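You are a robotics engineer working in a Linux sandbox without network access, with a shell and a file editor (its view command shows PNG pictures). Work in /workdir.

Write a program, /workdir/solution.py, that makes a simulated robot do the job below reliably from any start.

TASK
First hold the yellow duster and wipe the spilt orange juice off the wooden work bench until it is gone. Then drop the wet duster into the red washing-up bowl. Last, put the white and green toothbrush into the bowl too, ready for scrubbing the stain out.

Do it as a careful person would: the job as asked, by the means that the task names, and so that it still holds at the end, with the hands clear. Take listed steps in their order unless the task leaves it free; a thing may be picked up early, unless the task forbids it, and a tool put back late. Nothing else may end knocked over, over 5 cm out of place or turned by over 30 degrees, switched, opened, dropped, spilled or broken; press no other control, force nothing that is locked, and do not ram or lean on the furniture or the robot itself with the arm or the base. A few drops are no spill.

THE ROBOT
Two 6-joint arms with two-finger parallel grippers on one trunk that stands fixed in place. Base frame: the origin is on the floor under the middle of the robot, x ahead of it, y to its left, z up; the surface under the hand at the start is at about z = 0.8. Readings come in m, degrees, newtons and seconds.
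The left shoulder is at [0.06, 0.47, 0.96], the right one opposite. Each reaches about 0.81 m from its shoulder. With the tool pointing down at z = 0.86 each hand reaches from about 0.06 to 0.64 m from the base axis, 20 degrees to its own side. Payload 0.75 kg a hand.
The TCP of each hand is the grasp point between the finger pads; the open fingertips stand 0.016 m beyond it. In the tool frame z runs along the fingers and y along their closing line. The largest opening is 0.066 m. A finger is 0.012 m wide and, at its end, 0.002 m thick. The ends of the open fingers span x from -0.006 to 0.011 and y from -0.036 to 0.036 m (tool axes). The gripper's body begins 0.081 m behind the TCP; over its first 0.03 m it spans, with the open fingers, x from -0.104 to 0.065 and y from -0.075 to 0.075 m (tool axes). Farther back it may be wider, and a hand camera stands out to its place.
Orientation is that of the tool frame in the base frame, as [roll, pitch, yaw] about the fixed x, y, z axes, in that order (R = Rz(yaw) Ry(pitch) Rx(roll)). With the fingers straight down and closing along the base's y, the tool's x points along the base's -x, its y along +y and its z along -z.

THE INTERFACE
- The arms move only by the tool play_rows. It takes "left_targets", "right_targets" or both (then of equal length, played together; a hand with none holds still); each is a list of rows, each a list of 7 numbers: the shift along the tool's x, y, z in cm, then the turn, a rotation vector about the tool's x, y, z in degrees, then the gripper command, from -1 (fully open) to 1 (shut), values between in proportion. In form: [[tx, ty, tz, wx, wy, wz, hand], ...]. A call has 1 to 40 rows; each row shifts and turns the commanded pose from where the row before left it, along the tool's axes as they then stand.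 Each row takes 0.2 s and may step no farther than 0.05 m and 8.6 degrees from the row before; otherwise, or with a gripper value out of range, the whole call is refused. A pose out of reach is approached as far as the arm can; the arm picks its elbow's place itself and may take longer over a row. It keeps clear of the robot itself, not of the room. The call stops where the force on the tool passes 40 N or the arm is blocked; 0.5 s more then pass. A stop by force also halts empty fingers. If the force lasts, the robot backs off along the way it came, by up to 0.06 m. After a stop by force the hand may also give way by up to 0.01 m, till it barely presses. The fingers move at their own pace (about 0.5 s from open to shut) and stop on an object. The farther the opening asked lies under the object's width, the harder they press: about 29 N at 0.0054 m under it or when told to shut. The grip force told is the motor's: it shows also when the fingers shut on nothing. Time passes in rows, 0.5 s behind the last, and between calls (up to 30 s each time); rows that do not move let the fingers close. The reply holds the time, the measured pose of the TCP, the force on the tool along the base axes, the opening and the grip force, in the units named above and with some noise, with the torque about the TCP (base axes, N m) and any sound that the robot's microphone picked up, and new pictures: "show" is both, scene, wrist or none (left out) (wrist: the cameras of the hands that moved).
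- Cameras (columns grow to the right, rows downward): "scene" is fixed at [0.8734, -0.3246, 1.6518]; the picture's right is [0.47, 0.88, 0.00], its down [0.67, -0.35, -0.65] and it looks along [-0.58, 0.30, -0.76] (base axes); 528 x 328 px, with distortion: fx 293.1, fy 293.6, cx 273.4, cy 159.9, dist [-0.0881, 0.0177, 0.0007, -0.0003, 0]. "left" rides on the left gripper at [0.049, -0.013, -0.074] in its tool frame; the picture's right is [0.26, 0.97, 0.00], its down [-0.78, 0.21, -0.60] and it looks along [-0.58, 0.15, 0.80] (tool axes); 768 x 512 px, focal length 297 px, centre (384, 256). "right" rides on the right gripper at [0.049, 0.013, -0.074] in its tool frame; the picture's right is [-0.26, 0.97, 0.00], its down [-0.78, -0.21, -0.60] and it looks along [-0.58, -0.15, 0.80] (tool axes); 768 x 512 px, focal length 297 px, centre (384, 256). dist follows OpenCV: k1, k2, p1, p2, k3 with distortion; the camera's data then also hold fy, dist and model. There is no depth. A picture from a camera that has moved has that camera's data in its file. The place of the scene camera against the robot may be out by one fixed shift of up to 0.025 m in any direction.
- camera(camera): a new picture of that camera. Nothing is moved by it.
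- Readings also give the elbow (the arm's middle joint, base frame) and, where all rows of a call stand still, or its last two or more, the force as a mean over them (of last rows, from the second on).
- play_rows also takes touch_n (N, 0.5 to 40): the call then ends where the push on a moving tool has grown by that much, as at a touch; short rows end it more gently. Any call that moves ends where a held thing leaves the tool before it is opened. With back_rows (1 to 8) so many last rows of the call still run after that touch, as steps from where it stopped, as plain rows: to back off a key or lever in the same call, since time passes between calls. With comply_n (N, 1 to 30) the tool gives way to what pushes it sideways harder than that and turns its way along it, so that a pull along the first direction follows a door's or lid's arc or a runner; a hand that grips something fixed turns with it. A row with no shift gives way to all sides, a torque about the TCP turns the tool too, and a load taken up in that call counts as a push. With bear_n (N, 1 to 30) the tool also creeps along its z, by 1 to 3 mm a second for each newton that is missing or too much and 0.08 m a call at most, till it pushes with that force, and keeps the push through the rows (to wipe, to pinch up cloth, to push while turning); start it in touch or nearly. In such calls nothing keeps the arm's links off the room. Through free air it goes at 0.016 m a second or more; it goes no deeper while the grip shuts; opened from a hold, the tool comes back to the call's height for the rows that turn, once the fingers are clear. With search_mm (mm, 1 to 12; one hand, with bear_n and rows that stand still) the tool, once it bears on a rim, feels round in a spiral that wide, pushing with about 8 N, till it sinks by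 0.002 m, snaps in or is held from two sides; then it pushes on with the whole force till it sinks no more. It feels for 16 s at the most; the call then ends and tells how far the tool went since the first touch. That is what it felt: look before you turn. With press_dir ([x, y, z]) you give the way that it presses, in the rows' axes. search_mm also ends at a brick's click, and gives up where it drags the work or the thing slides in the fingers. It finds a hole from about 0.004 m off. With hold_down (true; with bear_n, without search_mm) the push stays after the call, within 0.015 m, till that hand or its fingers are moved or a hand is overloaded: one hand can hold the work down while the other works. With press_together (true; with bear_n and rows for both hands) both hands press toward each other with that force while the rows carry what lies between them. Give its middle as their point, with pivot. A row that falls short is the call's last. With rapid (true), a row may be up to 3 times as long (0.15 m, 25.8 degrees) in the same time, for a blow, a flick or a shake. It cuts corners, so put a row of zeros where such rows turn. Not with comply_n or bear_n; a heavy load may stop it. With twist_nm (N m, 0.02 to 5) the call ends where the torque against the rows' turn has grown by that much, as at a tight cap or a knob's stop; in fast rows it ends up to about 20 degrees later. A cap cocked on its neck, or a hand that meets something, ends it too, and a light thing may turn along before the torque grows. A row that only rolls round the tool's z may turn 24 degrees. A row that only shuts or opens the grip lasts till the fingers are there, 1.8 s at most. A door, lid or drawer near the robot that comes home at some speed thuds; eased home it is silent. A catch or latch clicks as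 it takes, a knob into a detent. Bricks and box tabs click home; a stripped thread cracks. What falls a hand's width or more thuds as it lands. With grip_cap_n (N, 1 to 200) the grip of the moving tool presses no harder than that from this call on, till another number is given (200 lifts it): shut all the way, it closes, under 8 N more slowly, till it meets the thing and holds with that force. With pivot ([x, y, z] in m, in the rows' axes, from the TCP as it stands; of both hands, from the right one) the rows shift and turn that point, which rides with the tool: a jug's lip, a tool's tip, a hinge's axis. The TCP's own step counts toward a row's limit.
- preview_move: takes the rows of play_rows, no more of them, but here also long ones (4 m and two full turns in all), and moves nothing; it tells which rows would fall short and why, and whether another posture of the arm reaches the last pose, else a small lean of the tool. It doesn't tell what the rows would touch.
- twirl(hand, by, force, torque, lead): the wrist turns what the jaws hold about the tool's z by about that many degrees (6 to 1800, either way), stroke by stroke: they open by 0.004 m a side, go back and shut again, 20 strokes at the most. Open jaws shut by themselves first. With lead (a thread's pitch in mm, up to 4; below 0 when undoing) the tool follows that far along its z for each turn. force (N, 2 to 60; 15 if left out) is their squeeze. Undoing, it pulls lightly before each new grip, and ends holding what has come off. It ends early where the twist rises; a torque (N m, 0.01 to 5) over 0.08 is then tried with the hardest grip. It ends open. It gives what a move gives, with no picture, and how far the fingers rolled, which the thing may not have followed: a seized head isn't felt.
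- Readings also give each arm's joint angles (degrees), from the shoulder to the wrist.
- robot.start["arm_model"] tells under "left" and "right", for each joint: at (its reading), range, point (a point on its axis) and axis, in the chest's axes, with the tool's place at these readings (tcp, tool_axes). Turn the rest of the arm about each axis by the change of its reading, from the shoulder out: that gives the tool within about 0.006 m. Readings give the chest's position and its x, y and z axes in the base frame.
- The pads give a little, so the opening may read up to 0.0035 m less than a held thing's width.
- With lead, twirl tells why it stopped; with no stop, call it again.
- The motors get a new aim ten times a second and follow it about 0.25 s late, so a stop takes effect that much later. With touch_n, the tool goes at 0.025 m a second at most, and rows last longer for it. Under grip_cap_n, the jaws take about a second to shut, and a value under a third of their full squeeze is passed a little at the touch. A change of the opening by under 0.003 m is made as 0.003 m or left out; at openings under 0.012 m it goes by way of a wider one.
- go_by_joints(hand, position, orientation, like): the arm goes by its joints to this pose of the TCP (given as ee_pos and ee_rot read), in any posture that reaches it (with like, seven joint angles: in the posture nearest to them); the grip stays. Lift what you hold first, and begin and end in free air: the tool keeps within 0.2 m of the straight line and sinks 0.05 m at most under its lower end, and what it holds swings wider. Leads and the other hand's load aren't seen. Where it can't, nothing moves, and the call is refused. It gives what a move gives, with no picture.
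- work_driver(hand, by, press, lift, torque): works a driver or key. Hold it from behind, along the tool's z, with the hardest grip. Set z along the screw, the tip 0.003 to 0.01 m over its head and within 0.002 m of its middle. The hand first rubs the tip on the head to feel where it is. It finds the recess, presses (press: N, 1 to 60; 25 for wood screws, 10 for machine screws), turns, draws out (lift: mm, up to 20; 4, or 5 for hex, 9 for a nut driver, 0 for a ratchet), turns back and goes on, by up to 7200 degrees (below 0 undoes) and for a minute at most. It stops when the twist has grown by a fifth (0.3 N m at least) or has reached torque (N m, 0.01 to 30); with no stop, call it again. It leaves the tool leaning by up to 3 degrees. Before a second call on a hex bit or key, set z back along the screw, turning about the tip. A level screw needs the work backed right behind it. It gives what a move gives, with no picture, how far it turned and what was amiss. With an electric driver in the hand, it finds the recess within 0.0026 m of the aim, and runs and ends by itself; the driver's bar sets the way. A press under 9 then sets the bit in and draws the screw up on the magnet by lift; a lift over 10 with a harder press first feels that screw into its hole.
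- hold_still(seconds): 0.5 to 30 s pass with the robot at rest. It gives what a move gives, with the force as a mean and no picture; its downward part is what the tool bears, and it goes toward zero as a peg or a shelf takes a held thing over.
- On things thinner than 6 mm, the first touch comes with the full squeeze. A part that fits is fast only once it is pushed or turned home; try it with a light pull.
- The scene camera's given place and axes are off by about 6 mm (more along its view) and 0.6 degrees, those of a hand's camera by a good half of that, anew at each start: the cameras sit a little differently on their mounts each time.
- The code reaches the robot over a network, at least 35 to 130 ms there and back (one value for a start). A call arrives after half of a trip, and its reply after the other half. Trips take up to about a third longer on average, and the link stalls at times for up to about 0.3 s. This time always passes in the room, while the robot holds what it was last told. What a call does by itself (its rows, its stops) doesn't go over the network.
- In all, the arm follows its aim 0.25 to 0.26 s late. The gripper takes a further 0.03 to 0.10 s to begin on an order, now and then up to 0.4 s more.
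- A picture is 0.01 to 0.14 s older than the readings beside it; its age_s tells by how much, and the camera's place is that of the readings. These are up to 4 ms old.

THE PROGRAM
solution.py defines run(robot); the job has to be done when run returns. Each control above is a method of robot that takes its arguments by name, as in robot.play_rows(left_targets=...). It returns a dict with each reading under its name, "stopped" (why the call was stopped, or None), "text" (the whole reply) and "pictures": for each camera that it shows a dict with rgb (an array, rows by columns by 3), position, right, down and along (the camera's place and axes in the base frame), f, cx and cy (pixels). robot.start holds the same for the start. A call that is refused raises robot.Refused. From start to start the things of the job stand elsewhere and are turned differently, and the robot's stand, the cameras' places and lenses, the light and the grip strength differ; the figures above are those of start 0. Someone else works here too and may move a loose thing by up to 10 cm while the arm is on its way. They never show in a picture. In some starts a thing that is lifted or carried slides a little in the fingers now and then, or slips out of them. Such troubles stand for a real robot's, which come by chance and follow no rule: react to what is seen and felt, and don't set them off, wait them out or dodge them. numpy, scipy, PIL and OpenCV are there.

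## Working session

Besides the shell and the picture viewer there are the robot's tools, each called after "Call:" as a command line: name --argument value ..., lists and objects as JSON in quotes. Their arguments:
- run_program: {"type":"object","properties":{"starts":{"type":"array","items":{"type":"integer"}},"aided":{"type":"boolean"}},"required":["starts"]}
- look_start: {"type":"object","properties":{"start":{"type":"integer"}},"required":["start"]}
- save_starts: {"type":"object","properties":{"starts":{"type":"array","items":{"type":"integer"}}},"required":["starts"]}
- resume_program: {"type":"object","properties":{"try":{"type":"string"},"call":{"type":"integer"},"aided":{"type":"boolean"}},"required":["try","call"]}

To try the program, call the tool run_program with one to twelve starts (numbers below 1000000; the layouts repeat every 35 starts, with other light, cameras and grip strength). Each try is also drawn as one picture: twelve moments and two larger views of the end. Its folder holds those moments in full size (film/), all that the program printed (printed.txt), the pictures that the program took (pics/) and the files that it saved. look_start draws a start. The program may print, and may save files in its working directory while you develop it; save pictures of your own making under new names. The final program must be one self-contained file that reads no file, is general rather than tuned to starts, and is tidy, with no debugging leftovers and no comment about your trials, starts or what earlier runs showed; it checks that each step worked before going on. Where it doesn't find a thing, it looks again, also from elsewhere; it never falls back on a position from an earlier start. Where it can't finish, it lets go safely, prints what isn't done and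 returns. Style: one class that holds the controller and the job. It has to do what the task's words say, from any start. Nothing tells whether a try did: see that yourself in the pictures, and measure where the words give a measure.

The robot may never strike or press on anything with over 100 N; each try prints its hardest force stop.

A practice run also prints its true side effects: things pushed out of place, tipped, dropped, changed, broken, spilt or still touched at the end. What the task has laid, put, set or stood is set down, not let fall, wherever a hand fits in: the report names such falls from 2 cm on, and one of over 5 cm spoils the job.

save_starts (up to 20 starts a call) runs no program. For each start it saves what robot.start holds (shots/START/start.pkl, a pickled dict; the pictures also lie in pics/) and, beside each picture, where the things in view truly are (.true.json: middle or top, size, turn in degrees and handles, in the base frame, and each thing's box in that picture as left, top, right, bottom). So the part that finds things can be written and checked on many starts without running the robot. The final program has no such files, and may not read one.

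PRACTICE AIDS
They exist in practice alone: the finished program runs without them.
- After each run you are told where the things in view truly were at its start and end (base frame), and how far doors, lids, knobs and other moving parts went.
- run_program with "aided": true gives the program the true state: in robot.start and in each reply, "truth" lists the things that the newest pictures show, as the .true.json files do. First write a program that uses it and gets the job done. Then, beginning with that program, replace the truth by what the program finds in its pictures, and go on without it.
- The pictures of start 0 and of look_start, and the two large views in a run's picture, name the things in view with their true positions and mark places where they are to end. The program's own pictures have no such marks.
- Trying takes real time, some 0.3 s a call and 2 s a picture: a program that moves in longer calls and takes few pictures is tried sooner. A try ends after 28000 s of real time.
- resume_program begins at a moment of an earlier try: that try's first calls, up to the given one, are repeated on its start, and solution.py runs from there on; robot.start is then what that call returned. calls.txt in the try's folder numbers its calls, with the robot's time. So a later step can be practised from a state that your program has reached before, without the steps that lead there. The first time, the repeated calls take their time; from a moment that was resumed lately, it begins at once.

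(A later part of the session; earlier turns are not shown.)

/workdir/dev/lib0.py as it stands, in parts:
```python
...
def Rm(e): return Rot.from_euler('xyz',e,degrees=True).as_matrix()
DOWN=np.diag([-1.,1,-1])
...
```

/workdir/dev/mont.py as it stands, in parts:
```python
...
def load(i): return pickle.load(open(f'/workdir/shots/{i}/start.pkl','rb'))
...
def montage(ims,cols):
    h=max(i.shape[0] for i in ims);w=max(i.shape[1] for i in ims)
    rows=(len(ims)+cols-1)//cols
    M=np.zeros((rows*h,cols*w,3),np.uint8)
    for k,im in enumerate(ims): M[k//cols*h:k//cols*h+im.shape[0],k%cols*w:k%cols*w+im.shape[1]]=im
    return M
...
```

```bash
cd /workdir; ls runs/003_start0 runs/003_start0/pics runs/003_start0/film; grep -v "^\[{" runs/003_start0/printed.txt | grep -v "^ *\[\"right joints allow" | cut -c1-330; cat runs/003_start0/calls.txt | head -5
```

```text
runs/003_start0:
calls.txt
film
film.png
log.pkl
pics
printed.txt
solution.py

runs/003_start0/film:
00_0s.png
01_5s.png
02_11s.png
03_15s.png
04_20s.png
05_22s.png
06_24s.png
07_26s.png
08_27s.png
09_29s.png
10_33s.png
11_33s.png

runs/003_start0/pics:
000_left.json
000_left.png
000_right.json
000_right.png
000_scene.json
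000_scene.png
007_right.json
007_right.png
009_right.json
009_right.png
011_right.json
011_right.png
014_right.json
014_right.png
014_scene.json
014_scene.png
016_right.json
016_right.png
016_scene.json
016_scene.png
017_right.json
017_right.png
017_scene.json
017_scene.png
018_right.json
018_right.png
018_scene.json
018_scene.png
019_right.json
019_right.png
019_scene.json
019_scene.png
020_right.json
020_right.png
020_scene.json
020_scene.png
021_right.json
021_right.png
021_scene.json
021_scene.png
023_right.json
023_right.png
023_scene.json
023_scene.png
1 grip-1 t 1.0 [0.2569, -0.135, 1.137] [-179.5, -0.2, 180.0] F [0.0, -1.5, -1.6] w 0.066 0.1 q [59.6, 8.7, 0.0, 64.0, -0.1, 107.9, 59.5]  
2 grip-1 t 2.0 [0.2569, -0.135, 1.137] [-179.5, -0.2, 180.0] F [-0.7, 0.2, -1.3] w 0.066 0.1 q [59.6, 8.7, 0.0, 64.0, -0.1, 107.9, 59.5]  
3 go[ 0.45 -0.16  1.  ] t 4.2 [0.446, -0.16, 1.0033] [-179.7, -0.4, 179.7] F [-17.1, -14.0, -6.4] w 0.066 0.1 q [38.7, 28.9, 0.0, 59.4, 0.1, 92.2, 39.0]  
4 grip-1 t 5.2 [0.4468, -0.1595, 1.0029] [-179.8, -0.3, 179.7] F [-15.0, -11.8, -4.4] w 0.066 0.0 q [38.7, 29.0, 0.0, 59.3, 0.1, 92.1, 38.9]  
5 go[ 0.45 -0.16  1.  ] t 6.0 [0.4512, -0.1598, 0.9999] [179.9, 0.0, -179.8] F [-12.9, -8.8, -3.1] w 0.066 0.0 q [38.4, 29.3, 0.0, 59.3, 0.1, 91.3, 38.1]  
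6 pic right t None None None F None w None None q None  
      ['taken']
7 go[ 0.48 -0.16  0.9 ] t 7.5 [0.4826, -0.1579, 0.9035] [179.5, 0.6, -179.7] F [3.5, 3.7, 5.3] w 0.066 0.0 q [36.4, 37.2, 0.0, 64.3, 0.1, 77.8, 36.1]  
8 pic right t None None None F None w None None q None  
      ['taken']
9 go[ 0.29 -0.15  0.95] t 9.9 [0.2921, -0.1511, 0.9378] [-178.9, -1.0, 179.8] F [10.2, 12.8, -0.4] w 0.066 0.2 q [53.9, 11.6, 0.0, 98.8, 0.2, 71.1, 54.0]  
10 pic right t None None None F None w None None q None  
      ['taken']
11 go[ 0.29 -0.15  0.87] t 11.2 [0.29, -0.1481, 0.8841] [178.8, 1.1, -180.0] F [2.8, 1.9, 6.4] w 0.066 0.1 q [54.5, 14.3, 0.0, 106.2, -0.2, 57.9, 54.5]  
12 go[ 0.29 -0.15  0.8 ] t 15.0 [0.29, -0.1477, 0.8173] [179.2, 0.4, -179.9] F [0.6, 0.7, 2.6] w 0.066 0.1 q [54.4, 22.1, 0.0, 109.4, 0.2, 47.7, 54.1] STOP stopped in row 16 (right hand): the force on the tool changed by as much as was asked; the commanded pose now lies on the row's line, as far along as the tool got
13 grip-1 t 16.2 [0.2904, -0.1467, 0.8176] [178.9, 0.6, -179.9] F [1.5, 2.4, 10.8] w 0.066 0.0 q [54.4, 22.0, 0.0, 109.4, 0.2, 47.4, 54.1]  
14 grip1 t 19.6 [0.2922, -0.1445, 0.817] [178.2, 1.1, 180.0] F [3.6, 4.0, 10.8] w 0.0053 29.1 q [54.4, 22.1, 0.0, 109.4, 0.3, 46.4, 54.1]  
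15 go[ 0.29 -0.15  1.  ] t 21.7 [0.2879, -0.1506, 0.9807] [-177.4, -1.8, -179.9] F [-1.0, 0.3, -8.7] w 0.0053 29.1 q [54.5, 9.9, 0.0, 92.6, 0.0, 80.6, 54.3]  
16 go[ 0.5  -0.14  1.  ] t 24.0 [0.4996, -0.1394, 1.0186] [178.2, 0.8, 179.8] F [-23.2, -16.1, -10.5] w 0.0053 29.0 q [36.6, 47.3, 0.0, 23.5, 1.0, 107.6, 37.0]  
17 go[ 0.5  -0.14  0.86] t 25.8 [0.5044, -0.1394, 0.8651] [179.5, 0.3, 179.8] F [5.4, 2.6, 5.6] w 0.0053 29.1 q [36.6, 46.2, 0.0, 55.3, 0.3, 78.0, 36.6]  
18 go[ 0.5  -0.14  0.8 ] t 27.0 [0.5025, -0.1406, 0.8599] [-179.8, -0.2, 180.0] F [-15.4, -12.3, -4.8] w 0.0053 28.8 q [36.7, 46.7, 0.0, 55.3, 0.0, 78.3, 36.6] STOP stopped in row 3 (right hand): the force on the tool changed by as much as was asked; the commanded pose now lies on the row's line, as far along as the tool got
19 path t 28.9 [0.5569, -0.1377, 0.8498] [-179.9, -0.2, 179.9] F [-9.7, -5.5, 1.4] w 0.0053 29.1 q [33.8, 68.0, 0.0, 15.8, 0.0, 96.5, 33.8]  
      ['right hand out of reach, approached as far as the arm can: row 6 (row 6: joint 2 at its end (1 is at the shoulder); short by 0.001 m and 0.0 degrees)', "right joints allow a turn about the tool's z of: [140.0, -200.0]"]
20 go[ 0.5  -0.14  1.02] t 30.7 [0.5092, -0.1404, 0.9816] [-178.8, -1.5, 179.9] F [0.4, -0.7, -5.9] w 0.0053 29.0 q [36.3, 56.1, 0.0, 13.8, 0.0, 112.1, 36.3]  
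      ['right hand out of reach, approached as far as the arm can: row 6 (row 6: the arm is stretched; short by 0.021 m and 0.0 degrees)', "right joints allow a turn about the tool's z of: [130.0, -210.0]"]
21 go[ 0.36 -0.16  1.02] t 32.7 [0.3599, -0.1618, 1.0228] [180.0, 0.8, -180.0] F [14.5, 14.7, 4.9] w 0.0053 28.8 q [46.0, 13.6, 0.0, 79.3, -0.5, 86.5, 46.0]  
1 1.0 s play_rows
2 2.0 s play_rows
3 4.2 s play_rows
4 5.2 s play_rows
5 6.0 s play_rows
```

View /workdir/runs/003_start0/film.png

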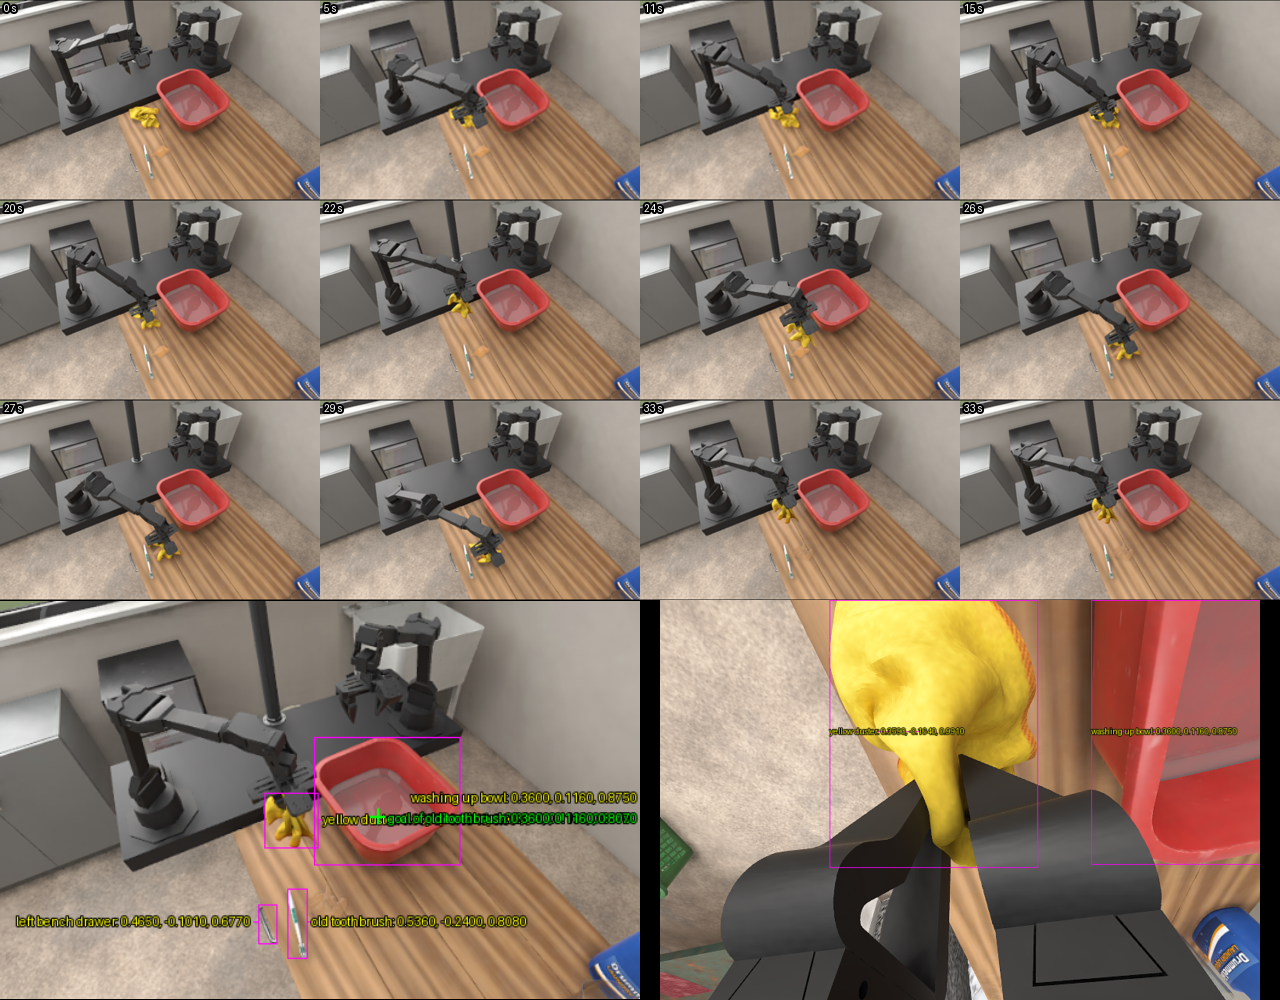

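```bash
cd /workdir; cat > dev/show.py <<'E'
import sys,cv2,glob
from mont import montage
run=sys.argv[1]; cols=int(sys.argv[2]); ims=[]
d=glob.glob(f'/workdir/runs/{run}*')[0]
for n in sys.argv[3:]:
    for f in sorted(glob.glob(f'{d}/pics/{n}*.png')):
        im=cv2.imread(f)
        im=cv2.resize(im,(640,int(640*im.shape[0]/im.shape[1])),interpolation=cv2.INTER_AREA if im.shape[1]>640 else cv2.INTER_CUBIC)
        cv2.putText(im,f.split('/')[-1][:-4],(5,20),0,0.6,(0,255,0),2); ims.append(im)
cv2.imwrite('/workdir/dev/s.png',montage(ims,cols))
E
cd dev; python3 show.py 003 3 007 009 011 016_r 017_s 019_s 020_s 021_s 023_s
```

```text
(no output)
```

View /workdir/dev/s.png

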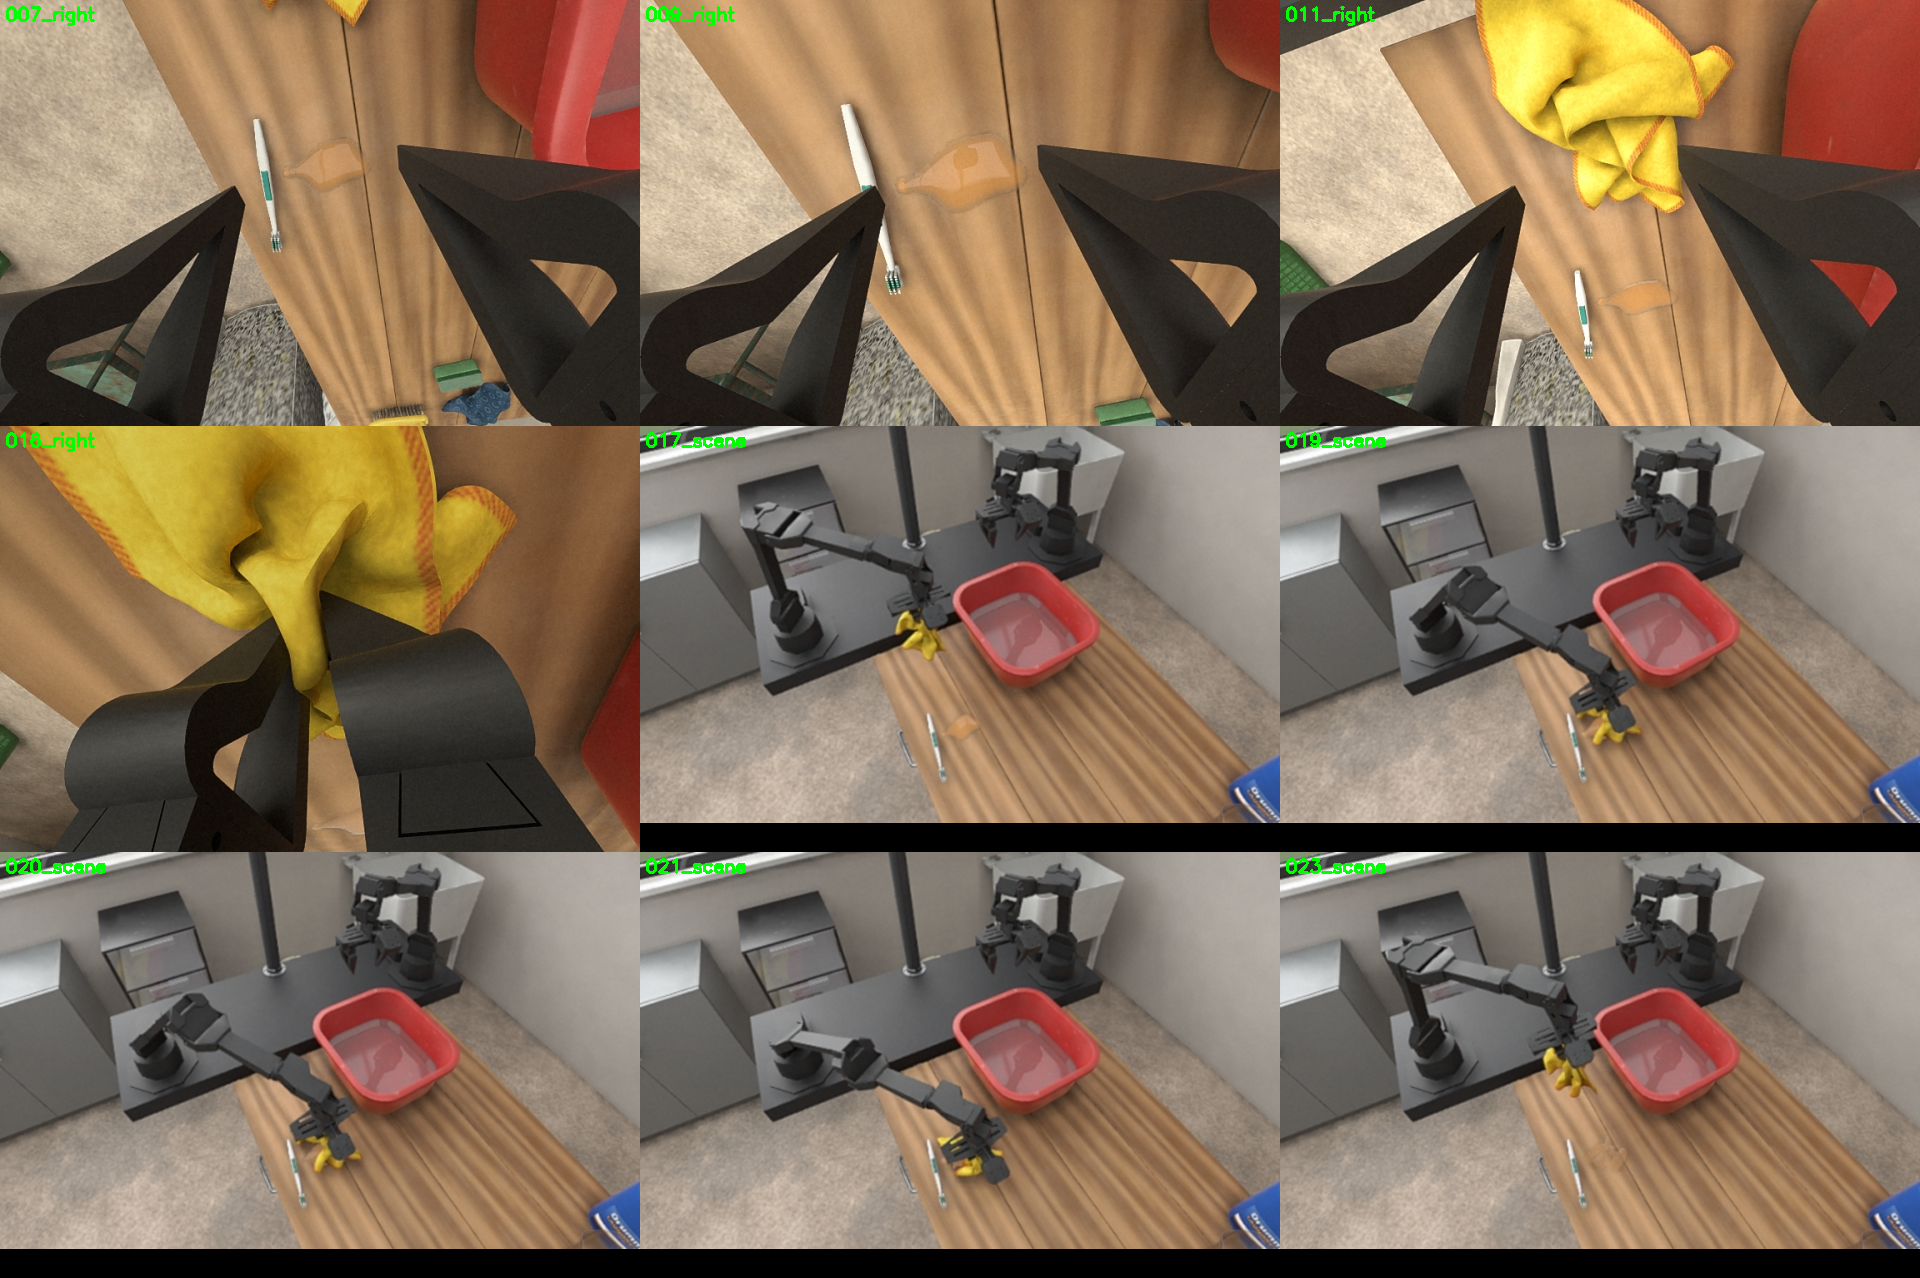

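```bash
cd /workdir; cat > dev/a1.py <<'E'
import pickle,numpy as np
from lib0 import *
from mont import load
log=pickle.load(open('../runs/003_start0/log.pkl','rb'))
s=load(0); p=np.array(s['right_ee_pos']);R=Rm(s['right_ee_rot']); cp,cR=p.copy(),R.copy()
import re
for tag,o in log:
    if 'right_ee_pos' not in o: print(tag,o.keys()); continue
    if tag.startswith('go'):
        t=np.array([float(v) for v in tag[3:-1].split()])
        cp=cp+cR@R.T@(t-p); cR=cR@R.T@DOWN
    p=np.array(o['right_ee_pos']);R=Rm(o['right_ee_rot'])
    print(tag,cp.round(4),((p-cp)*1000).round(1),np.degrees(Rot.from_matrix(R@cR.T).as_rotvec()).round(1))
    if o['stopped']: break
print(log[-1][1].keys()); print(log[-1][1]['text'])
for i in range(0,40,3): print(load(i)['arm_model']['right']['point'][0],load(i)['arm_model']['left']['point'][0],load(i)['chest position'])
E
cd dev; python3 a1.py
```

```text
grip-1 [ 0.2569 -0.135   1.1369] [0.  0.  0.1] [0. 0. 0.]
grip-1 [ 0.2569 -0.135   1.1369] [0.  0.  0.1] [0. 0. 0.]
go[ 0.45 -0.16  1.  ] [ 0.45   -0.16    0.9999] [-4.   0.   3.4] [-0.3  0.4 -0.3]
grip-1 [ 0.45   -0.16    0.9999] [-3.2  0.5  3. ] [-0.2  0.3 -0.3]
go[ 0.45 -0.16  1.  ] [ 0.4532 -0.1605  0.997 ] [-2.   0.7  2.9] [-0.1  0.3 -0.1]
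pic right dict_keys(['stopped', 'text', 'taken', 'truth', 'pictures'])
go[ 0.48 -0.16  0.9 ] [ 0.4825 -0.1604  0.8973] [0.1 2.5 6.2] [ 0.4 -0.3  0.2]
pic right dict_keys(['stopped', 'text', 'taken', 'truth', 'pictures'])
go[ 0.29 -0.15  0.95] [ 0.2902 -0.1515  0.9447] [ 1.9  0.4 -6.9] [-0.7  0.7  0. ]
pic right dict_keys(['stopped', 'text', 'taken', 'truth', 'pictures'])
go[ 0.29 -0.15  0.87] [ 0.289  -0.1496  0.8769] [1.  1.5 7.2] [ 0.5 -0.4  0. ]
go[ 0.29 -0.15  0.8 ] [ 0.2884 -0.1523  0.7928] [ 1.6  4.6 24.5] [ 1.3 -0.8  0.1]
dict_keys(['stopped', 'text', 'time', 'left_ee_pos', 'left_ee_rot', 'left_wrist_force', 'left_ft_torque', 'left_width', 'left_finger_force', 'left_joint angles', 'left_elbow', 'right_ee_pos', 'right_ee_rot', 'right_wrist_force', 'right_ft_torque', 'right_width', 'right_finger_force', 'right_joint angles', 'right_elbow', "right joints allow a turn about the tool's z of", 'chest position', 'chest axes', 'truth', 'pictures'])
time: 32.7
left_ee_pos: [0.2722, 0.0997, 1.1365]
left_ee_rot: [179.4, -0.3, 179.9]
left_wrist_force: [-0.8, 0.7, 0.0]
left_ft_torque: [-0.08, 0.03, -0.02]
left_width: 0.066
left_finger_force: 0.0
left_joint angles: [60.2, 18.1, 0.0, 50.4, 0.0, 112.2, 60.0]
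left_elbow: [0.1349, 0.34, 1.2272]
right_ee_pos: [0.3599, -0.1618, 1.0228]
right_ee_rot: [180.0, 0.8, -180.0]
right_wrist_force: [14.5, 14.7, 4.9]
right_ft_torque: [-0.25, 0.22, 0.06]
right_width: 0.0053
right_finger_force: 28.8
right_joint angles: [46.0, 13.6, 0.0, 79.3, -0.5, 86.5, 46.0]
right_elbow: [0.1488, -0.378, 1.2381]
right joints allow a turn about the tool's z of: [130.0, -220.0]
chest position: [0.0001, -0.0001, 0.9599]
chest axes: [[1.0, 0.0, 0.0], [0.0, 1.0, 0.0], [0.0, 0.0, 1.0]]
[0.06, -0.47, -0.0481] [0.06, 0.47, -0.048] [0.0001, -0.0001, 0.9599]
[0.06, -0.47, -0.0481] [0.06, 0.47, -0.048] [0.0, -0.0001, 0.9599]
[0.06, -0.47, -0.0481] [0.06, 0.47, -0.048] [0.0, 0.0001, 0.9599]
[0.06, -0.47, -0.0481] [0.06, 0.47, -0.048] [0.0001, -0.0001, 0.9599]
[0.06, -0.47, -0.0481] [0.06, 0.47, -0.048] [0.0002, 0.0, 0.96]
[0.06, -0.47, -0.0481] [0.06, 0.47, -0.048] [0.0, -0.0001, 0.9602]
[0.06, -0.47, -0.048] [0.06, 0.47, -0.0481] [-0.0001, -0.0001, 0.9598]
[0.06, -0.47, -0.0481] [0.06, 0.47, -0.048] [-0.0, 0.0001, 0.9597]
[0.06, -0.47, -0.0481] [0.06, 0.47, -0.048] [0.0001, 0.0, 0.9602]
[0.06, -0.47, -0.048] [0.06, 0.47, -0.0481] [-0.0, 0.0001, 0.96]
[0.06, -0.47, -0.0481] [0.06, 0.47, -0.048] [0.0002, -0.0, 0.9601]
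[0.06, -0.47, -0.0481] [0.06, 0.47, -0.048] [-0.0002, 0.0, 0.9602]
[0.06, -0.47, -0.0481] [0.06, 0.47, -0.048] [-0.0001, -0.0002, 0.9602]
[0.06, -0.47, -0.048] [0.06, 0.47, -0.0481] [0.0002, 0.0001, 0.96]
```

```bash
cd /workdir; cat > dev/lib1.py <<'E'
import numpy as np, cv2, pickle, time
from scipy.spatial.transform import Rotation as Rot
UP=np.array([0,0,1.])
def Rm(e): return Rot.from_euler('xyz',e,degrees=True).as_matrix()
def rot(ax,deg): return Rot.from_rotvec(np.asarray(ax,float)*np.radians(deg)).as_matrix()
DOWN=np.diag([-1.,1,-1])
def tool(yaw=0,lean=0,az=0):
    a=np.radians(az); return rot([np.sin(a),-np.cos(a),0],lean)@rot(UP,yaw)@DOWN
SH={'right':np.array([0.06,-0.47,0.96]),'left':np.array([0.06,0.47,0.96])}
L1,L2,L3,KINK=0.3059,0.300,0.1997,11.3
def ik(h,p,R):
    s=1 if h=='right' else -1
    d=np.asarray(p)-L3*R[:,2]-SH[h]; a=np.degrees(np.arctan2(d[1],d[0])); D=np.linalg.norm(d)
    if D>L1+L2: return None,D
    bend=np.degrees(np.arccos((D*D-L1*L1-L2*L2)/(2*L1*L2)))
    up=np.degrees(np.arctan2(np.hypot(*d[:2]),d[2])-np.arccos((D*D+L1*L1-L2*L2)/(2*D*L1)))
    F=rot(UP,a)@rot([0,1,0],up+bend)
    e=Rot.from_matrix(F.T@R).as_euler('ZYZ',degrees=True)
    return np.array([s*a,up-KINK,bend+KINK,s*e[0],e[1],s*e[2]]),D
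class X:
    def __init__(s,robot):
        s.r=robot; s.s=robot.start; s.g={'left':-1,'right':-1}; s.log=[]
        s.cmd={h:s.pose(h) for h in s.g}; s.tr={}
        s.note(s.s)
    def note(s,o):
        for t in o.get('truth') or []: s.tr[t['name']]=t
    def pose(s,h): return np.array(s.s[h+'_ee_pos']),Rm(s.s[h+'_ee_rot'])
    def rec(s,o,tag,h='right'):
        s.log.append((tag,o)); s.note(o)
        if h+'_ee_pos' in o:
            s.s=o
            print(len(s.log),tag,'t',o['time'],o[h+'_ee_pos'],'err',((s.pose(h)[0]-s.cmd[h][0])*1000).round(0),'F',o[h+'_wrist_force'],'w',o[h+'_width'],o[h+'_finger_force'],'q',np.round(o[h+'_joint angles']).astype(int).tolist())
        else: print(len(s.log),tag)
        extra=[l for l in o['text'].split('\n') if not l.startswith(('left_','right_','time','chest','taken','left joints allow','right joints allow'))]
        if extra: print('     ',extra)
        return o
    def rows(s,h,pts,step=0.03,ang=6):
        p,R=s.cmd[h]; out=[]
        for q,Q in pts:
            Q=R if Q is None else Q
            rv=Rot.from_matrix(R.T@Q).as_rotvec(); d=np.array(q)-p
            n=int(max(1,np.ceil(np.linalg.norm(d)/step),np.ceil(np.degrees(np.linalg.norm(rv))/ang)))
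            for i in range(n):
                out.append([*(R.T@d/n*100),*np.degrees(rv/n),s.g[h]])
                R=R@Rot.from_rotvec(rv/n).as_matrix()
            p=np.array(q,float)
        return [[float(v) for v in r] for r in out],(p,R)
    def path(s,h,pts,step=0.03,still=0,tag='path',**k):
        rows,end=s.rows(h,pts,step); rows+=[[0,0,0,0,0,0,s.g[h]]]*still
        if 'bear_n' in k: k['press_dir']=[float(v) for v in s.cmd[h][1].T@-UP]
        o=s.r.play_rows(**{h+'_targets':rows},**k); s.s=o
        s.cmd[h]=end
        if o['stopped'] or 'out of reach' in o['text']: s.cmd[h]=s.pose(h)
        elif 'bear_n' in k: s.cmd[h]=(np.array([*end[0][:2],s.pose(h)[0][2]-0.008]),end[1])
        return s.rec(o,tag,h)
    def go(s,h,p,R=None,step=0.03,**k): return s.path(h,[(p,R)],step,tag=f'go{np.round(p,3)}',**k)
    def grip(s,h,g,n=1,**k):
        s.g[h]=g; return s.path(h,[],still=n,tag=f'grip{g}',**k)
    def pic(s,c,h='right'): return s.rec(s.r.camera(camera=c),'pic '+c,h)
    def save(s): pickle.dump(s.log,open('log.pkl','wb'))
E
cat > dev/e2.py <<'E'
def run(robot):
    x=X(robot); h='right'
    D=np.array(x.tr['yellow duster']['centre']); D[2]=0; S=D+[0.238,-0.012,0]; B=np.array(x.tr['washing up bowl']['centre'])
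    def tb(): print('   TB',x.tr['old toothbrush']['centre'],x.tr['old toothbrush']['yaw'],'DU',x.tr['yellow duster'])
    try:
        print(robot.preview_move(right_targets=[[1,0,0,0,0,0,-1]]))
        R=tool(0,15,70); R2=tool(0,25,50)
        x.go(h,S+[0,0,0.9],R2,show='wrist')
        x.go(h,D+[0,0,0.92],R,show='wrist')
        x.go(h,D+[0,0,0.83],R)
        x.grip(h,-1,6,bear_n=3)
        print(robot.preview_move(right_targets=[[1,0,0,0,0,0,-1]]))
        x.grip(h,1,2,bear_n=3)
        x.go(h,D+[0,0,0.95],R,show='both'); tb()
        x.path(h,[(S+[-0.17,0,0.90],R2),(S+[-0.09,0,0.83],R2)],show='both'); tb()
        x.grip(h,1,4,bear_n=3)
        z=x.cmd[h][0][2]
        x.path(h,[(S+[0.04,0,z],None)],step=0.015,bear_n=3,show='both'); tb()
        z=x.cmd[h][0][2]
        x.path(h,[(S+[-0.09,0,z],None)],step=0.015,bear_n=3,show='both'); tb()
        x.path(h,[(S+[-0.09,0,0.96],None),(S+[-0.05,-0.12,0.96],tool(0,10,0))],show='both'); tb()
        az=np.degrees(np.arctan2(*(B-SH[h])[1::-1])); e=np.array([np.cos(np.radians(az)),np.sin(np.radians(az)),0])
        x.go(h,S+[-0.1,0,1.1],tool(az,50,az))
        P=SH[h]+e*min(0.72,np.linalg.norm((B-SH[h])[:2])-0.03); P[2]=1.09
        x.go(h,P,tool(az,60,az),show='both')
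        x.grip(h,-1,5,show='both'); tb()
        x.go(h,S+[-0.1,0,1.1],tool(az,50,az),show='both')
        x.go(h,S+[0,0,0.9],R2,show='both'); tb()
    finally: x.save()
E
cat dev/lib1.py dev/e2.py > solution.py; cd dev; python3 -c "
from lib1 import *
from mont import load
s=load(0)
for h in SH: print(ik(h,s[h+'_ee_pos'],Rm(s[h+'_ee_rot'])),s[h+'_joint angles'])"
```

```text
(array([ 5.95960390e+01,  8.55651834e+00,  6.42103526e+01, -8.45884706e-02,
        1.07765568e+02,  5.95697307e+01]), np.float64(0.5424584333171577)) [59.6, 8.7, 0.0, 64.0, -0.1, 107.9, 59.5]
(array([6.01338689e+01, 1.79967454e+01, 5.06130738e+01, 1.09389538e-02,
       1.11973185e+02, 6.00366013e+01]), np.float64(0.5705952262566653)) [60.1, 18.1, 0.0, 50.5, 0.0, 112.1, 60.0]
```

Call:
run_program --starts '[0,7]' --aided true

```text
start 0: the program ran to its end; ended at 38 s after 18 calls; force stops 0; side effects: none; picture: runs/004_start0/film.png
truly, at the start (base frame, m): yellow duster middle [0.291, -0.143, 0.814], its own corners [[0.394, -0.111, 0.802], [0.368, -0.18, 0.81], [0.176, -0.209, 0.788], [0.276, -0.047, 0.801]], 32% lying open; washing up bowl middle [0.36, 0.116, 0.875], turned -177.0 degrees; old toothbrush middle [0.536, -0.24, 0.808], turned -11.0 degrees; clothes peg middle [0.27, 0.36, 0.805], turned -111.0 degrees; clothes peg middle [0.34, 0.356, 0.805], turned -103.0 degrees
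truly, at the end (base frame, m): yellow duster middle [0.375, 0.096, 0.828], its own corners [[0.435, 0.113, 0.818], [0.4, 0.114, 0.805], [0.402, 0.039, 0.805], [0.279, 0.113, 0.818]], 29% lying open; washing up bowl middle [0.36, 0.116, 0.875], turned -177.0 degrees; old toothbrush middle [0.536, -0.24, 0.808], turned -11.0 degrees; left bench drawer middle [0.465, -0.101, 0.677], slid to 0.0 (shut 0.0, open 0.32); clothes peg middle [0.27, 0.36, 0.805], turned -111.0 degrees; clothes peg middle [0.34, 0.356, 0.805], turned -103.0 degrees
truly, parts that move: left bench drawer slides from 0 (shut) to 320 (open) mm: 0 at the start, 0 to 0 on the way, 0 at the end
], [0.57, -0.215, 0.801]], 'top_z': 0.836, 'own_corners': [[0.57, -0.215, 0.801], [0.485, -0.152, 0.801], [0.404, -0.169, 0.803], [0.527, -0.076, 0.801]], 'lies_open': 0.26}
10 path t 21.4 [0.4525, -0.1521, 0.8195] err [14.  3.  8.] F [16.7, 7.2, 9.1] w 0.003 28.8 q [37, 28, 0, 104, 15, 22, 25]
   TB [0.536, -0.24, 0.808] -11.0 DU {'name': 'yellow duster', 'centre': [0.437, -0.153, 0.81], 'corners': [[0.551, -0.185, 0.808], [0.448, -0.07, 0.805], [0.307, -0.189, 0.805], [0.342, -0.217, 0.801]], 'top_z': 0.837, 'own_corners': [[0.544, -0.2, 0.801], [0.402, -0.167, 0.803], [0.307, -0.189, 0.805], [0.434, -0.079, 0.801]], 'lies_open': 0.28}
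11 path t 24.0 [0.4773, -0.2712, 0.956] err [-2.  4. -4.] F [-16.6, -7.7, -4.5] w 0.003 29.2 q [27, 16, 0, 89, -4, 66, 28]
   TB [0.536, -0.24, 0.808] -11.0 DU {'name': 'yellow duster', 'centre': [0.473, -0.281, 0.89], 'corners': [[0.531, -0.287, 0.86], [0.469, -0.219, 0.903], [0.413, -0.276, 0.846], [0.465, -0.343, 0.81]], 'top_z': 0.961, 'own_corners': [[0.516, -0.31, 0.864], [0.496, -0.275, 0.807], [0.436, -0.322, 0.782], [0.471, -0.24, 0.853]], 'lies_open': 0.14}
12 go[ 0.429 -0.155  1.1  ] t 27.2 [0.4306, -0.1558, 1.077] err [  2.  -1. -23.] F [-0.3, 1.8, -8.6] w 0.003 28.8 q [31, 0, 0, 100, 37, 43, -50]
13 go[0.346 0.089 1.09 ] t 29.6 [0.3579, 0.0779, 1.0859] err [ 12. -11.  -4.] F [-6.0, -29.2, -5.1] w 0.003 28.7 q [61, 19, 0, 78, 1, 23, -2]
14 grip-1 t 33.1 [0.3588, 0.0771, 1.0864] err [ 12. -12.  -4.] F [-1.6, -5.8, -2.2] w 0.066 0.0 q [61, 19, 0, 78, 1, 24, -2]
   TB [0.536, -0.24, 0.808] -11.0 DU {'name': 'yellow duster', 'centre': [0.375, 0.096, 0.828], 'corners': [[0.415, 0.004, 0.81], [0.431, 0.137, 0.812], [0.279, 0.113, 0.818], [0.306, 0.034, 0.813]], 'top_z': 0.877, 'own_corners': [[0.435, 0.113, 0.818], [0.4, 0.114, 0.805], [0.402, 0.039, 0.805], [0.279, 0.113, 0.818]], 'lies_open': 0.29}
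15 go[ 0.429 -0.155  1.1  ] t 35.6 [0.4322, -0.1529, 1.0852] err [  3.   2. -15.] F [13.1, 9.4, 1.9] w 0.066 0.0 q [31, 0, 0, 99, 37, 43, -50]
16 go[ 0.529 -0.155  0.9  ] t 38.5 [0.5253, -0.1537, 0.8959] err [-4.  1. -4.] F [-16.3, -9.0, -1.5] w 0.066 0.0 q [31, 30, 0, 82, 12, 45, 24]
   TB [0.536, -0.24, 0.808] -11.0 DU {'name': 'yellow duster', 'centre': [0.375, 0.096, 0.828], 'corners': [[0.415, 0.004, 0.81], [0.431, 0.137, 0.812], [0.279, 0.113, 0.818], [0.306, 0.034, 0.813]], 'top_z': 0.877, 'own_corners': [[0.435, 0.113, 0.818], [0.4, 0.114, 0.805], [0.402, 0.039, 0.805], [0.279, 0.113, 0.818]], 'lies_open': 0.29}

start 7: the program ran to its end; ended at 36 s after 18 calls; force stops 0; side effects: none; picture: runs/004_start7/film.png
truly, at the start (base frame, m): yellow duster middle [0.291, -0.093, 0.814], its own corners [[0.394, -0.061, 0.802], [0.368, -0.13, 0.81], [0.176, -0.159, 0.788], [0.276, 0.003, 0.801]], 32% lying open; washing up bowl middle [0.42, 0.17, 0.875], turned -90.0 degrees; old toothbrush middle [0.485, -0.226, 0.808], turned 15.0 degrees; clothes peg middle [0.27, 0.41, 0.805], turned -111.0 degrees; clothes peg middle [0.34, 0.406, 0.805], turned -103.0 degrees
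truly, at the end (base frame, m): yellow duster middle [0.431, 0.151, 0.831], its own corners [[0.478, 0.144, 0.805], [0.391, 0.219, 0.805], [0.35, 0.103, 0.807], [0.349, 0.199, 0.823]], 23% lying open; washing up bowl middle [0.42, 0.17, 0.875], turned -90.0 degrees; old toothbrush middle [0.485, -0.226, 0.808], turned 15.0 degrees; clothes peg middle [0.27, 0.41, 0.805], turned -111.0 degrees; clothes peg middle [0.34, 0.406, 0.805], turned -103.0 degrees
 [0.426, -0.136, 0.801]], 'top_z': 0.836, 'own_corners': [[0.542, -0.132, 0.801], [0.52, -0.148, 0.807], [0.408, -0.083, 0.806], [0.57, -0.018, 0.81]], 'lies_open': 0.22}
10 path t 20.4 [0.4522, -0.1039, 0.824] err [13.  1.  8.] F [17.1, 9.1, 7.9] w 0.0036 20.9 q [42, 32, 0, 96, 8, 26, 36]
   TB [0.485, -0.226, 0.808] 15.0 DU {'name': 'yellow duster', 'centre': [0.42, -0.095, 0.809], 'corners': [[0.502, -0.105, 0.807], [0.463, -0.025, 0.816], [0.3, -0.086, 0.806], [0.317, -0.14, 0.801]], 'top_z': 0.835, 'own_corners': [[0.445, -0.136, 0.801], [0.42, -0.152, 0.809], [0.3, -0.086, 0.806], [0.463, -0.025, 0.816]], 'lies_open': 0.22}
11 path t 23.0 [0.4759, -0.2235, 0.9525] err [-3.  1. -7.] F [-15.2, -9.2, -4.6] w 0.0034 20.7 q [32, 21, 0, 83, -5, 68, 34]
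   TB [0.485, -0.226, 0.808] 15.0 DU {'name': 'yellow duster', 'centre': [0.46, -0.227, 0.89], 'corners': [[0.509, -0.208, 0.836], [0.427, -0.164, 0.801], [0.377, -0.287, 0.865], [0.497, -0.268, 0.849]], 'top_z': 0.963, 'own_corners': [[0.497, -0.268, 0.849], [0.427, -0.164, 0.801], [0.411, -0.26, 0.824], [0.49, -0.183, 0.873]], 'lies_open': 0.14}
12 go[ 0.429 -0.105  1.1  ] t 26.0 [0.4286, -0.1079, 1.0758] err [ -0.  -3. -24.] F [3.5, 0.7, -5.5] w 0.0032 19.6 q [38, 4, 0, 94, 28, 40, -37]
13 go[0.405 0.144 1.09 ] t 28.4 [0.4193, 0.1298, 1.0868] err [ 14. -14.  -3.] F [-12.2, -33.9, -8.9] w 0.0032 19.5 q [59, 36, 0, 50, 0, 34, 2]
14 grip-1 t 30.3 [0.4196, 0.1313, 1.0869] err [ 14. -13.  -3.] F [-12.2, -31.9, -8.7] w 0.066 0.1 q [59, 37, 0, 49, 0, 34, 2]
   TB [0.485, -0.226, 0.808] 15.0 DU {'name': 'yellow duster', 'centre': [0.431, 0.151, 0.831], 'corners': [[0.504, 0.162, 0.817], [0.463, 0.218, 0.84], [0.349, 0.199, 0.823], [0.395, 0.062, 0.805]], 'top_z': 0.865, 'own_corners': [[0.478, 0.144, 0.805], [0.391, 0.219, 0.805], [0.35, 0.103, 0.807], [0.349, 0.199, 0.823]], 'lies_open': 0.23}
15 go[ 0.429 -0.105  1.1  ] t 32.7 [0.4314, -0.1035, 1.0827] err [  2.   2. -17.] F [14.3, 12.0, 2.9] w 0.066 0.0 q [38, 4, 0, 94, 29, 39, -38]
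16 go[ 0.529 -0.105  0.9  ] t 35.5 [0.5248, -0.1045, 0.8965] err [-4.  1. -4.] F [-18.7, -12.0, -0.5] w 0.066 0.0 q [36, 36, 0, 72, 9, 48, 31]
   TB [0.485, -0.226, 0.808] 15.0 DU {'name': 'yellow duster', 'centre': [0.431, 0.151, 0.831], 'corners': [[0.504, 0.162, 0.817], [0.463, 0.218, 0.84], [0.349, 0.199, 0.823], [0.395, 0.062, 0.805]], 'top_z': 0.865, 'own_corners': [[0.478, 0.144, 0.805], [0.391, 0.219, 0.805], [0.35, 0.103, 0.807], [0.349, 0.199, 0.823]], 'lies_open': 0.23}
```

```bash
cd /workdir; head -22 runs/004_start0/printed.txt | cut -c1-260; cd dev; python3 show.py 004_start0 3 002_r 008_r 009_s 011_s 012_s 013_r 015_r 016_r 018_r
```

```text
{'stopped': None, 'text': 'every row is in reach', 'every row is in reach': '', 'truth': [{'name': 'yellow duster', 'centre': [0.291, -0.143, 0.814], 'corners': [[0.394, -0.111, 0.802], [0.276, -0.047, 0.801], [0.176, -0.209, 0.788], [0.251, -0.229, 0.804]], '
1 go[ 0.529 -0.155  0.9  ] t 3.3 [0.5248, -0.1547, 0.9007] err [-4.  0.  1.] F [-16.2, -8.5, 0.8] w 0.066 0.1 q [31, 30, 0, 80, 11, 47, 25]
2 go[ 0.291 -0.143  0.92 ] t 5.5 [0.294, -0.1418, 0.9145] err [ 3.  1. -6.] F [9.9, 11.3, -3.8] w 0.066 0.1 q [52, 6, 0, 112, 6, 48, 48]
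3 go[ 0.291 -0.143  0.83 ] t 6.9 [0.2939, -0.1406, 0.8391] err [3. 2. 9.] F [2.4, 3.4, 6.6] w 0.066 0.0 q [52, 14, 0, 119, 9, 32, 46]
4 grip-1 t 8.8 [0.2945, -0.1398, 0.8293] err [4. 3. 8.] F [1.7, 3.1, 8.2] w 0.066 0.1 q [52, 16, 0, 119, 9, 30, 45]
{'stopped': None, 'text': 'every row is in reach', 'every row is in reach': '', 'truth': [{'name': 'yellow duster', 'centre': [0.289, -0.144, 0.811], 'corners': [[0.395, -0.113, 0.804], [0.274, -0.043, 0.801], [0.175, -0.208, 0.786], [0.249, -0.23, 0.805]], 't
5 grip1 t 11.4 [0.2942, -0.1396, 0.8196] err [3. 3. 8.] F [-1.6, -2.6, 9.3] w 0.003 28.4 q [52, 17, 0, 119, 10, 28, 44]
6 go[ 0.291 -0.143  0.95 ] t 13.1 [0.2889, -0.1447, 0.9364] err [ -2.  -2. -14.] F [-1.3, 1.2, -8.9] w 0.003 29.1 q [52, 4, 0, 110, 6, 53, 49]
   TB [0.536, -0.24, 0.808] -11.0 DU {'name': 'yellow duster', 'centre': [0.281, -0.146, 0.879], 'corners': [[0.376, -0.155, 0.864], [0.29, -0.094, 0.889], [0.205, -0.127, 0.842], [0.204, -0.187, 0.801]], 'top_z': 0.945, 'own_corners': [[0.376, -0.155, 0.864],
7 path t 15.1 [0.434, -0.1545, 0.8334] err [-5.  1.  3.] F [-11.8, -7.9, 3.5] w 0.003 28.3 q [38, 24, 0, 106, 13, 26, 28]
   TB [0.536, -0.24, 0.808] -11.0 DU {'name': 'yellow duster', 'centre': [0.406, -0.155, 0.812], 'corners': [[0.496, -0.173, 0.815], [0.423, -0.08, 0.801], [0.277, -0.19, 0.803], [0.312, -0.217, 0.801]], 'top_z': 0.846, 'own_corners': [[0.473, -0.217, 0.801], 
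8 grip1 t 16.5 [0.4361, -0.1536, 0.825] err [-3.  1.  8.] F [-10.5, -7.1, 5.2] w 0.003 29.5 q [38, 26, 0, 106, 13, 25, 27]
9 path t 18.9 [0.5653, -0.147, 0.8198] err [-4.  8.  8.] F [-20.6, -8.5, 7.7] w 0.003 29.3 q [29, 44, 0, 73, 15, 40, 20]
   TB [0.536, -0.24, 0.808] -11.0 DU {'name': 'yellow duster', 'centre': [0.533, -0.146, 0.809], 'corners': [[0.613, -0.169, 0.804], [0.553, -0.069, 0.801], [0.404, -0.169, 0.803], [0.57, -0.215, 0.801]], 'top_z': 0.836, 'own_corners': [[0.57, -0.215, 0.801], 
10 path t 21.4 [0.4525, -0.1521, 0.8195] err [14.  3.  8.] F [16.7, 7.2, 9.1] w 0.003 28.8 q [37, 28, 0, 104, 15, 22, 25]
   TB [0.536, -0.24, 0.808] -11.0 DU {'name': 'yellow duster', 'centre': [0.437, -0.153, 0.81], 'corners': [[0.551, -0.185, 0.808], [0.448, -0.07, 0.805], [0.307, -0.189, 0.805], [0.342, -0.217, 0.801]], 'top_z': 0.837, 'own_corners': [[0.544, -0.2, 0.801], [0
11 path t 24.0 [0.4773, -0.2712, 0.956] err [-2.  4. -4.] F [-16.6, -7.7, -4.5] w 0.003 29.2 q [27, 16, 0, 89, -4, 66, 28]
   TB [0.536, -0.24, 0.808] -11.0 DU {'name': 'yellow duster', 'centre': [0.473, -0.281, 0.89], 'corners': [[0.531, -0.287, 0.86], [0.469, -0.219, 0.903], [0.413, -0.276, 0.846], [0.465, -0.343, 0.81]], 'top_z': 0.961, 'own_corners': [[0.516, -0.31, 0.864], [0
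12 go[ 0.429 -0.155  1.1  ] t 27.2 [0.4306, -0.1558, 1.077] err [  2.  -1. -23.] F [-0.3, 1.8, -8.6] w 0.003 28.8 q [31, 0, 0, 100, 37, 43, -50]
13 go[0.346 0.089 1.09 ] t 29.6 [0.3579, 0.0779, 1.0859] err [ 12. -11.  -4.] F [-6.0, -29.2, -5.1] w 0.003 28.7 q [61, 19, 0, 78, 1, 23, -2]
14 grip-1 t 33.1 [0.3588, 0.0771, 1.0864] err [ 12. -12.  -4.] F [-1.6, -5.8, -2.2] w 0.066 0.0 q [61, 19, 0, 78, 1, 24, -2]
   TB [0.536, -0.24, 0.808] -11.0 DU {'name': 'yellow duster', 'centre': [0.375, 0.096, 0.828], 'corners': [[0.415, 0.004, 0.81], [0.431, 0.137, 0.812], [0.279, 0.113, 0.818], [0.306, 0.034, 0.813]], 'top_z': 0.877, 'own_corners': [[0.435, 0.113, 0.818], [0.4,
```

View /workdir/dev/s.png

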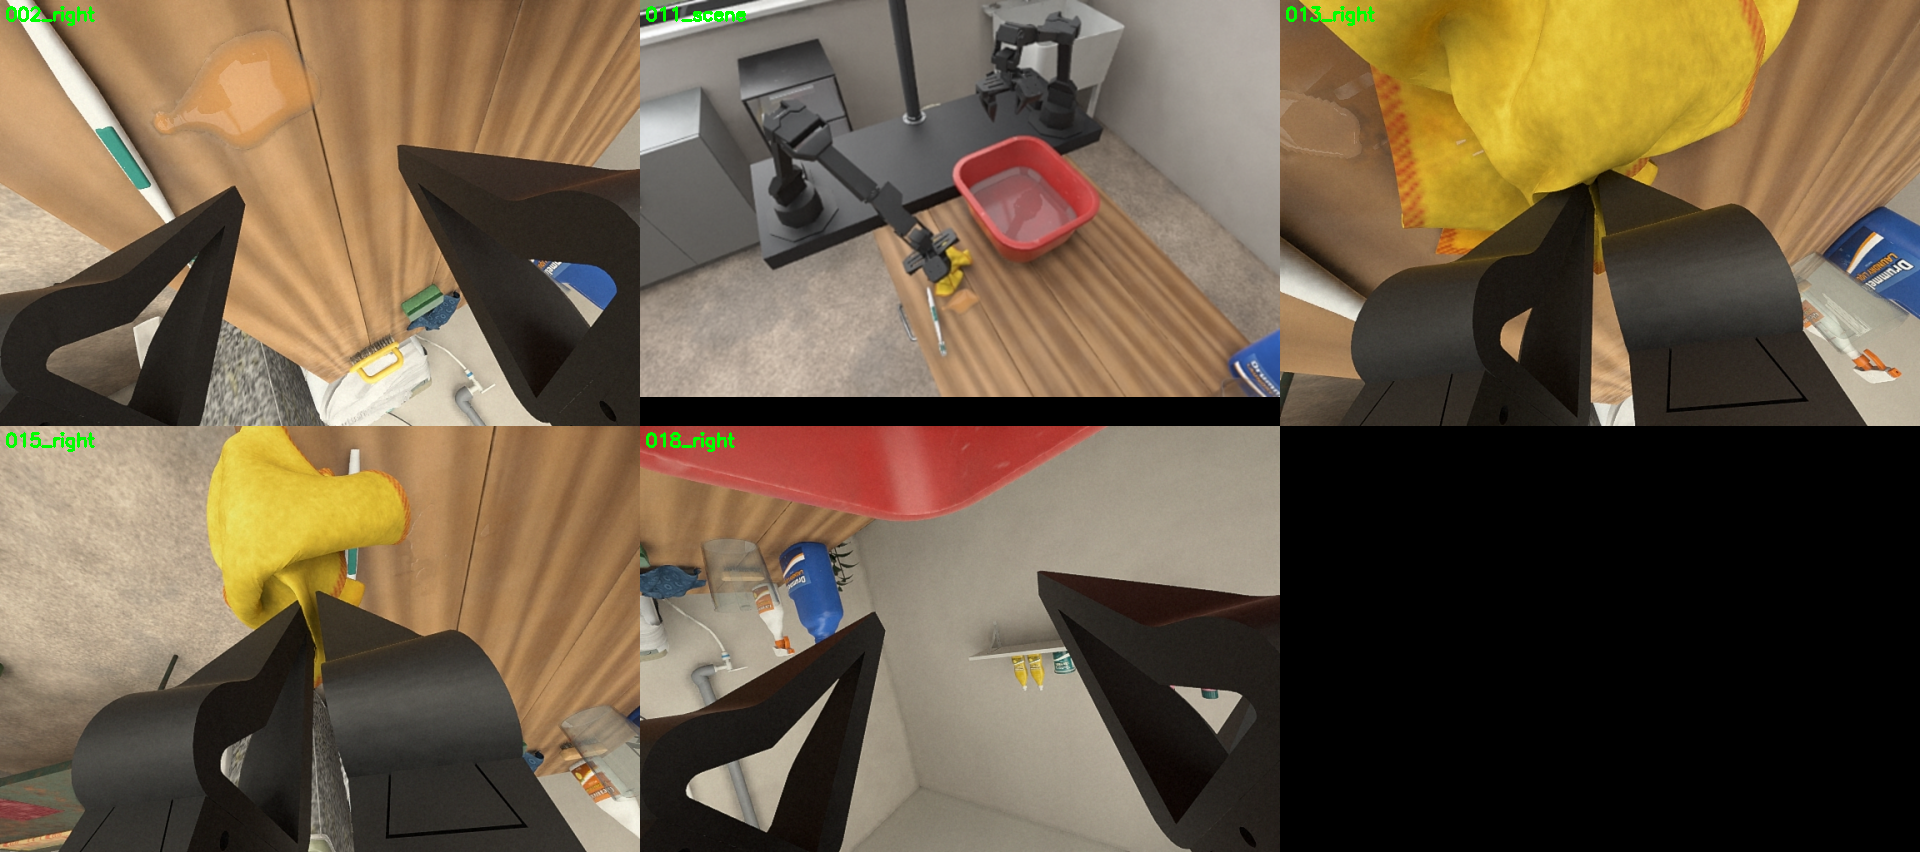

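```bash
cd /workdir; ls runs/004_start0/pics | grep png | tr '\n' ' '; cd dev; python3 -c "
import cv2
from mont import montage
ims=[cv2.imread(f'../runs/004_start{s}/pics/{n}_right.png') for s in (0,7) for n in ('002','020')]
cv2.imwrite('s.png',montage(ims,2))"
```

```text
000_left.png 000_right.png 000_scene.png 002_right.png 003_right.png 010_right.png 010_scene.png 011_right.png 011_scene.png 013_right.png 013_scene.png 014_right.png 014_scene.png 015_right.png 015_scene.png 017_right.png 017_scene.png 018_right.png 018_scene.png 019_right.png 019_scene.png 020_right.png 020_scene.png 
```

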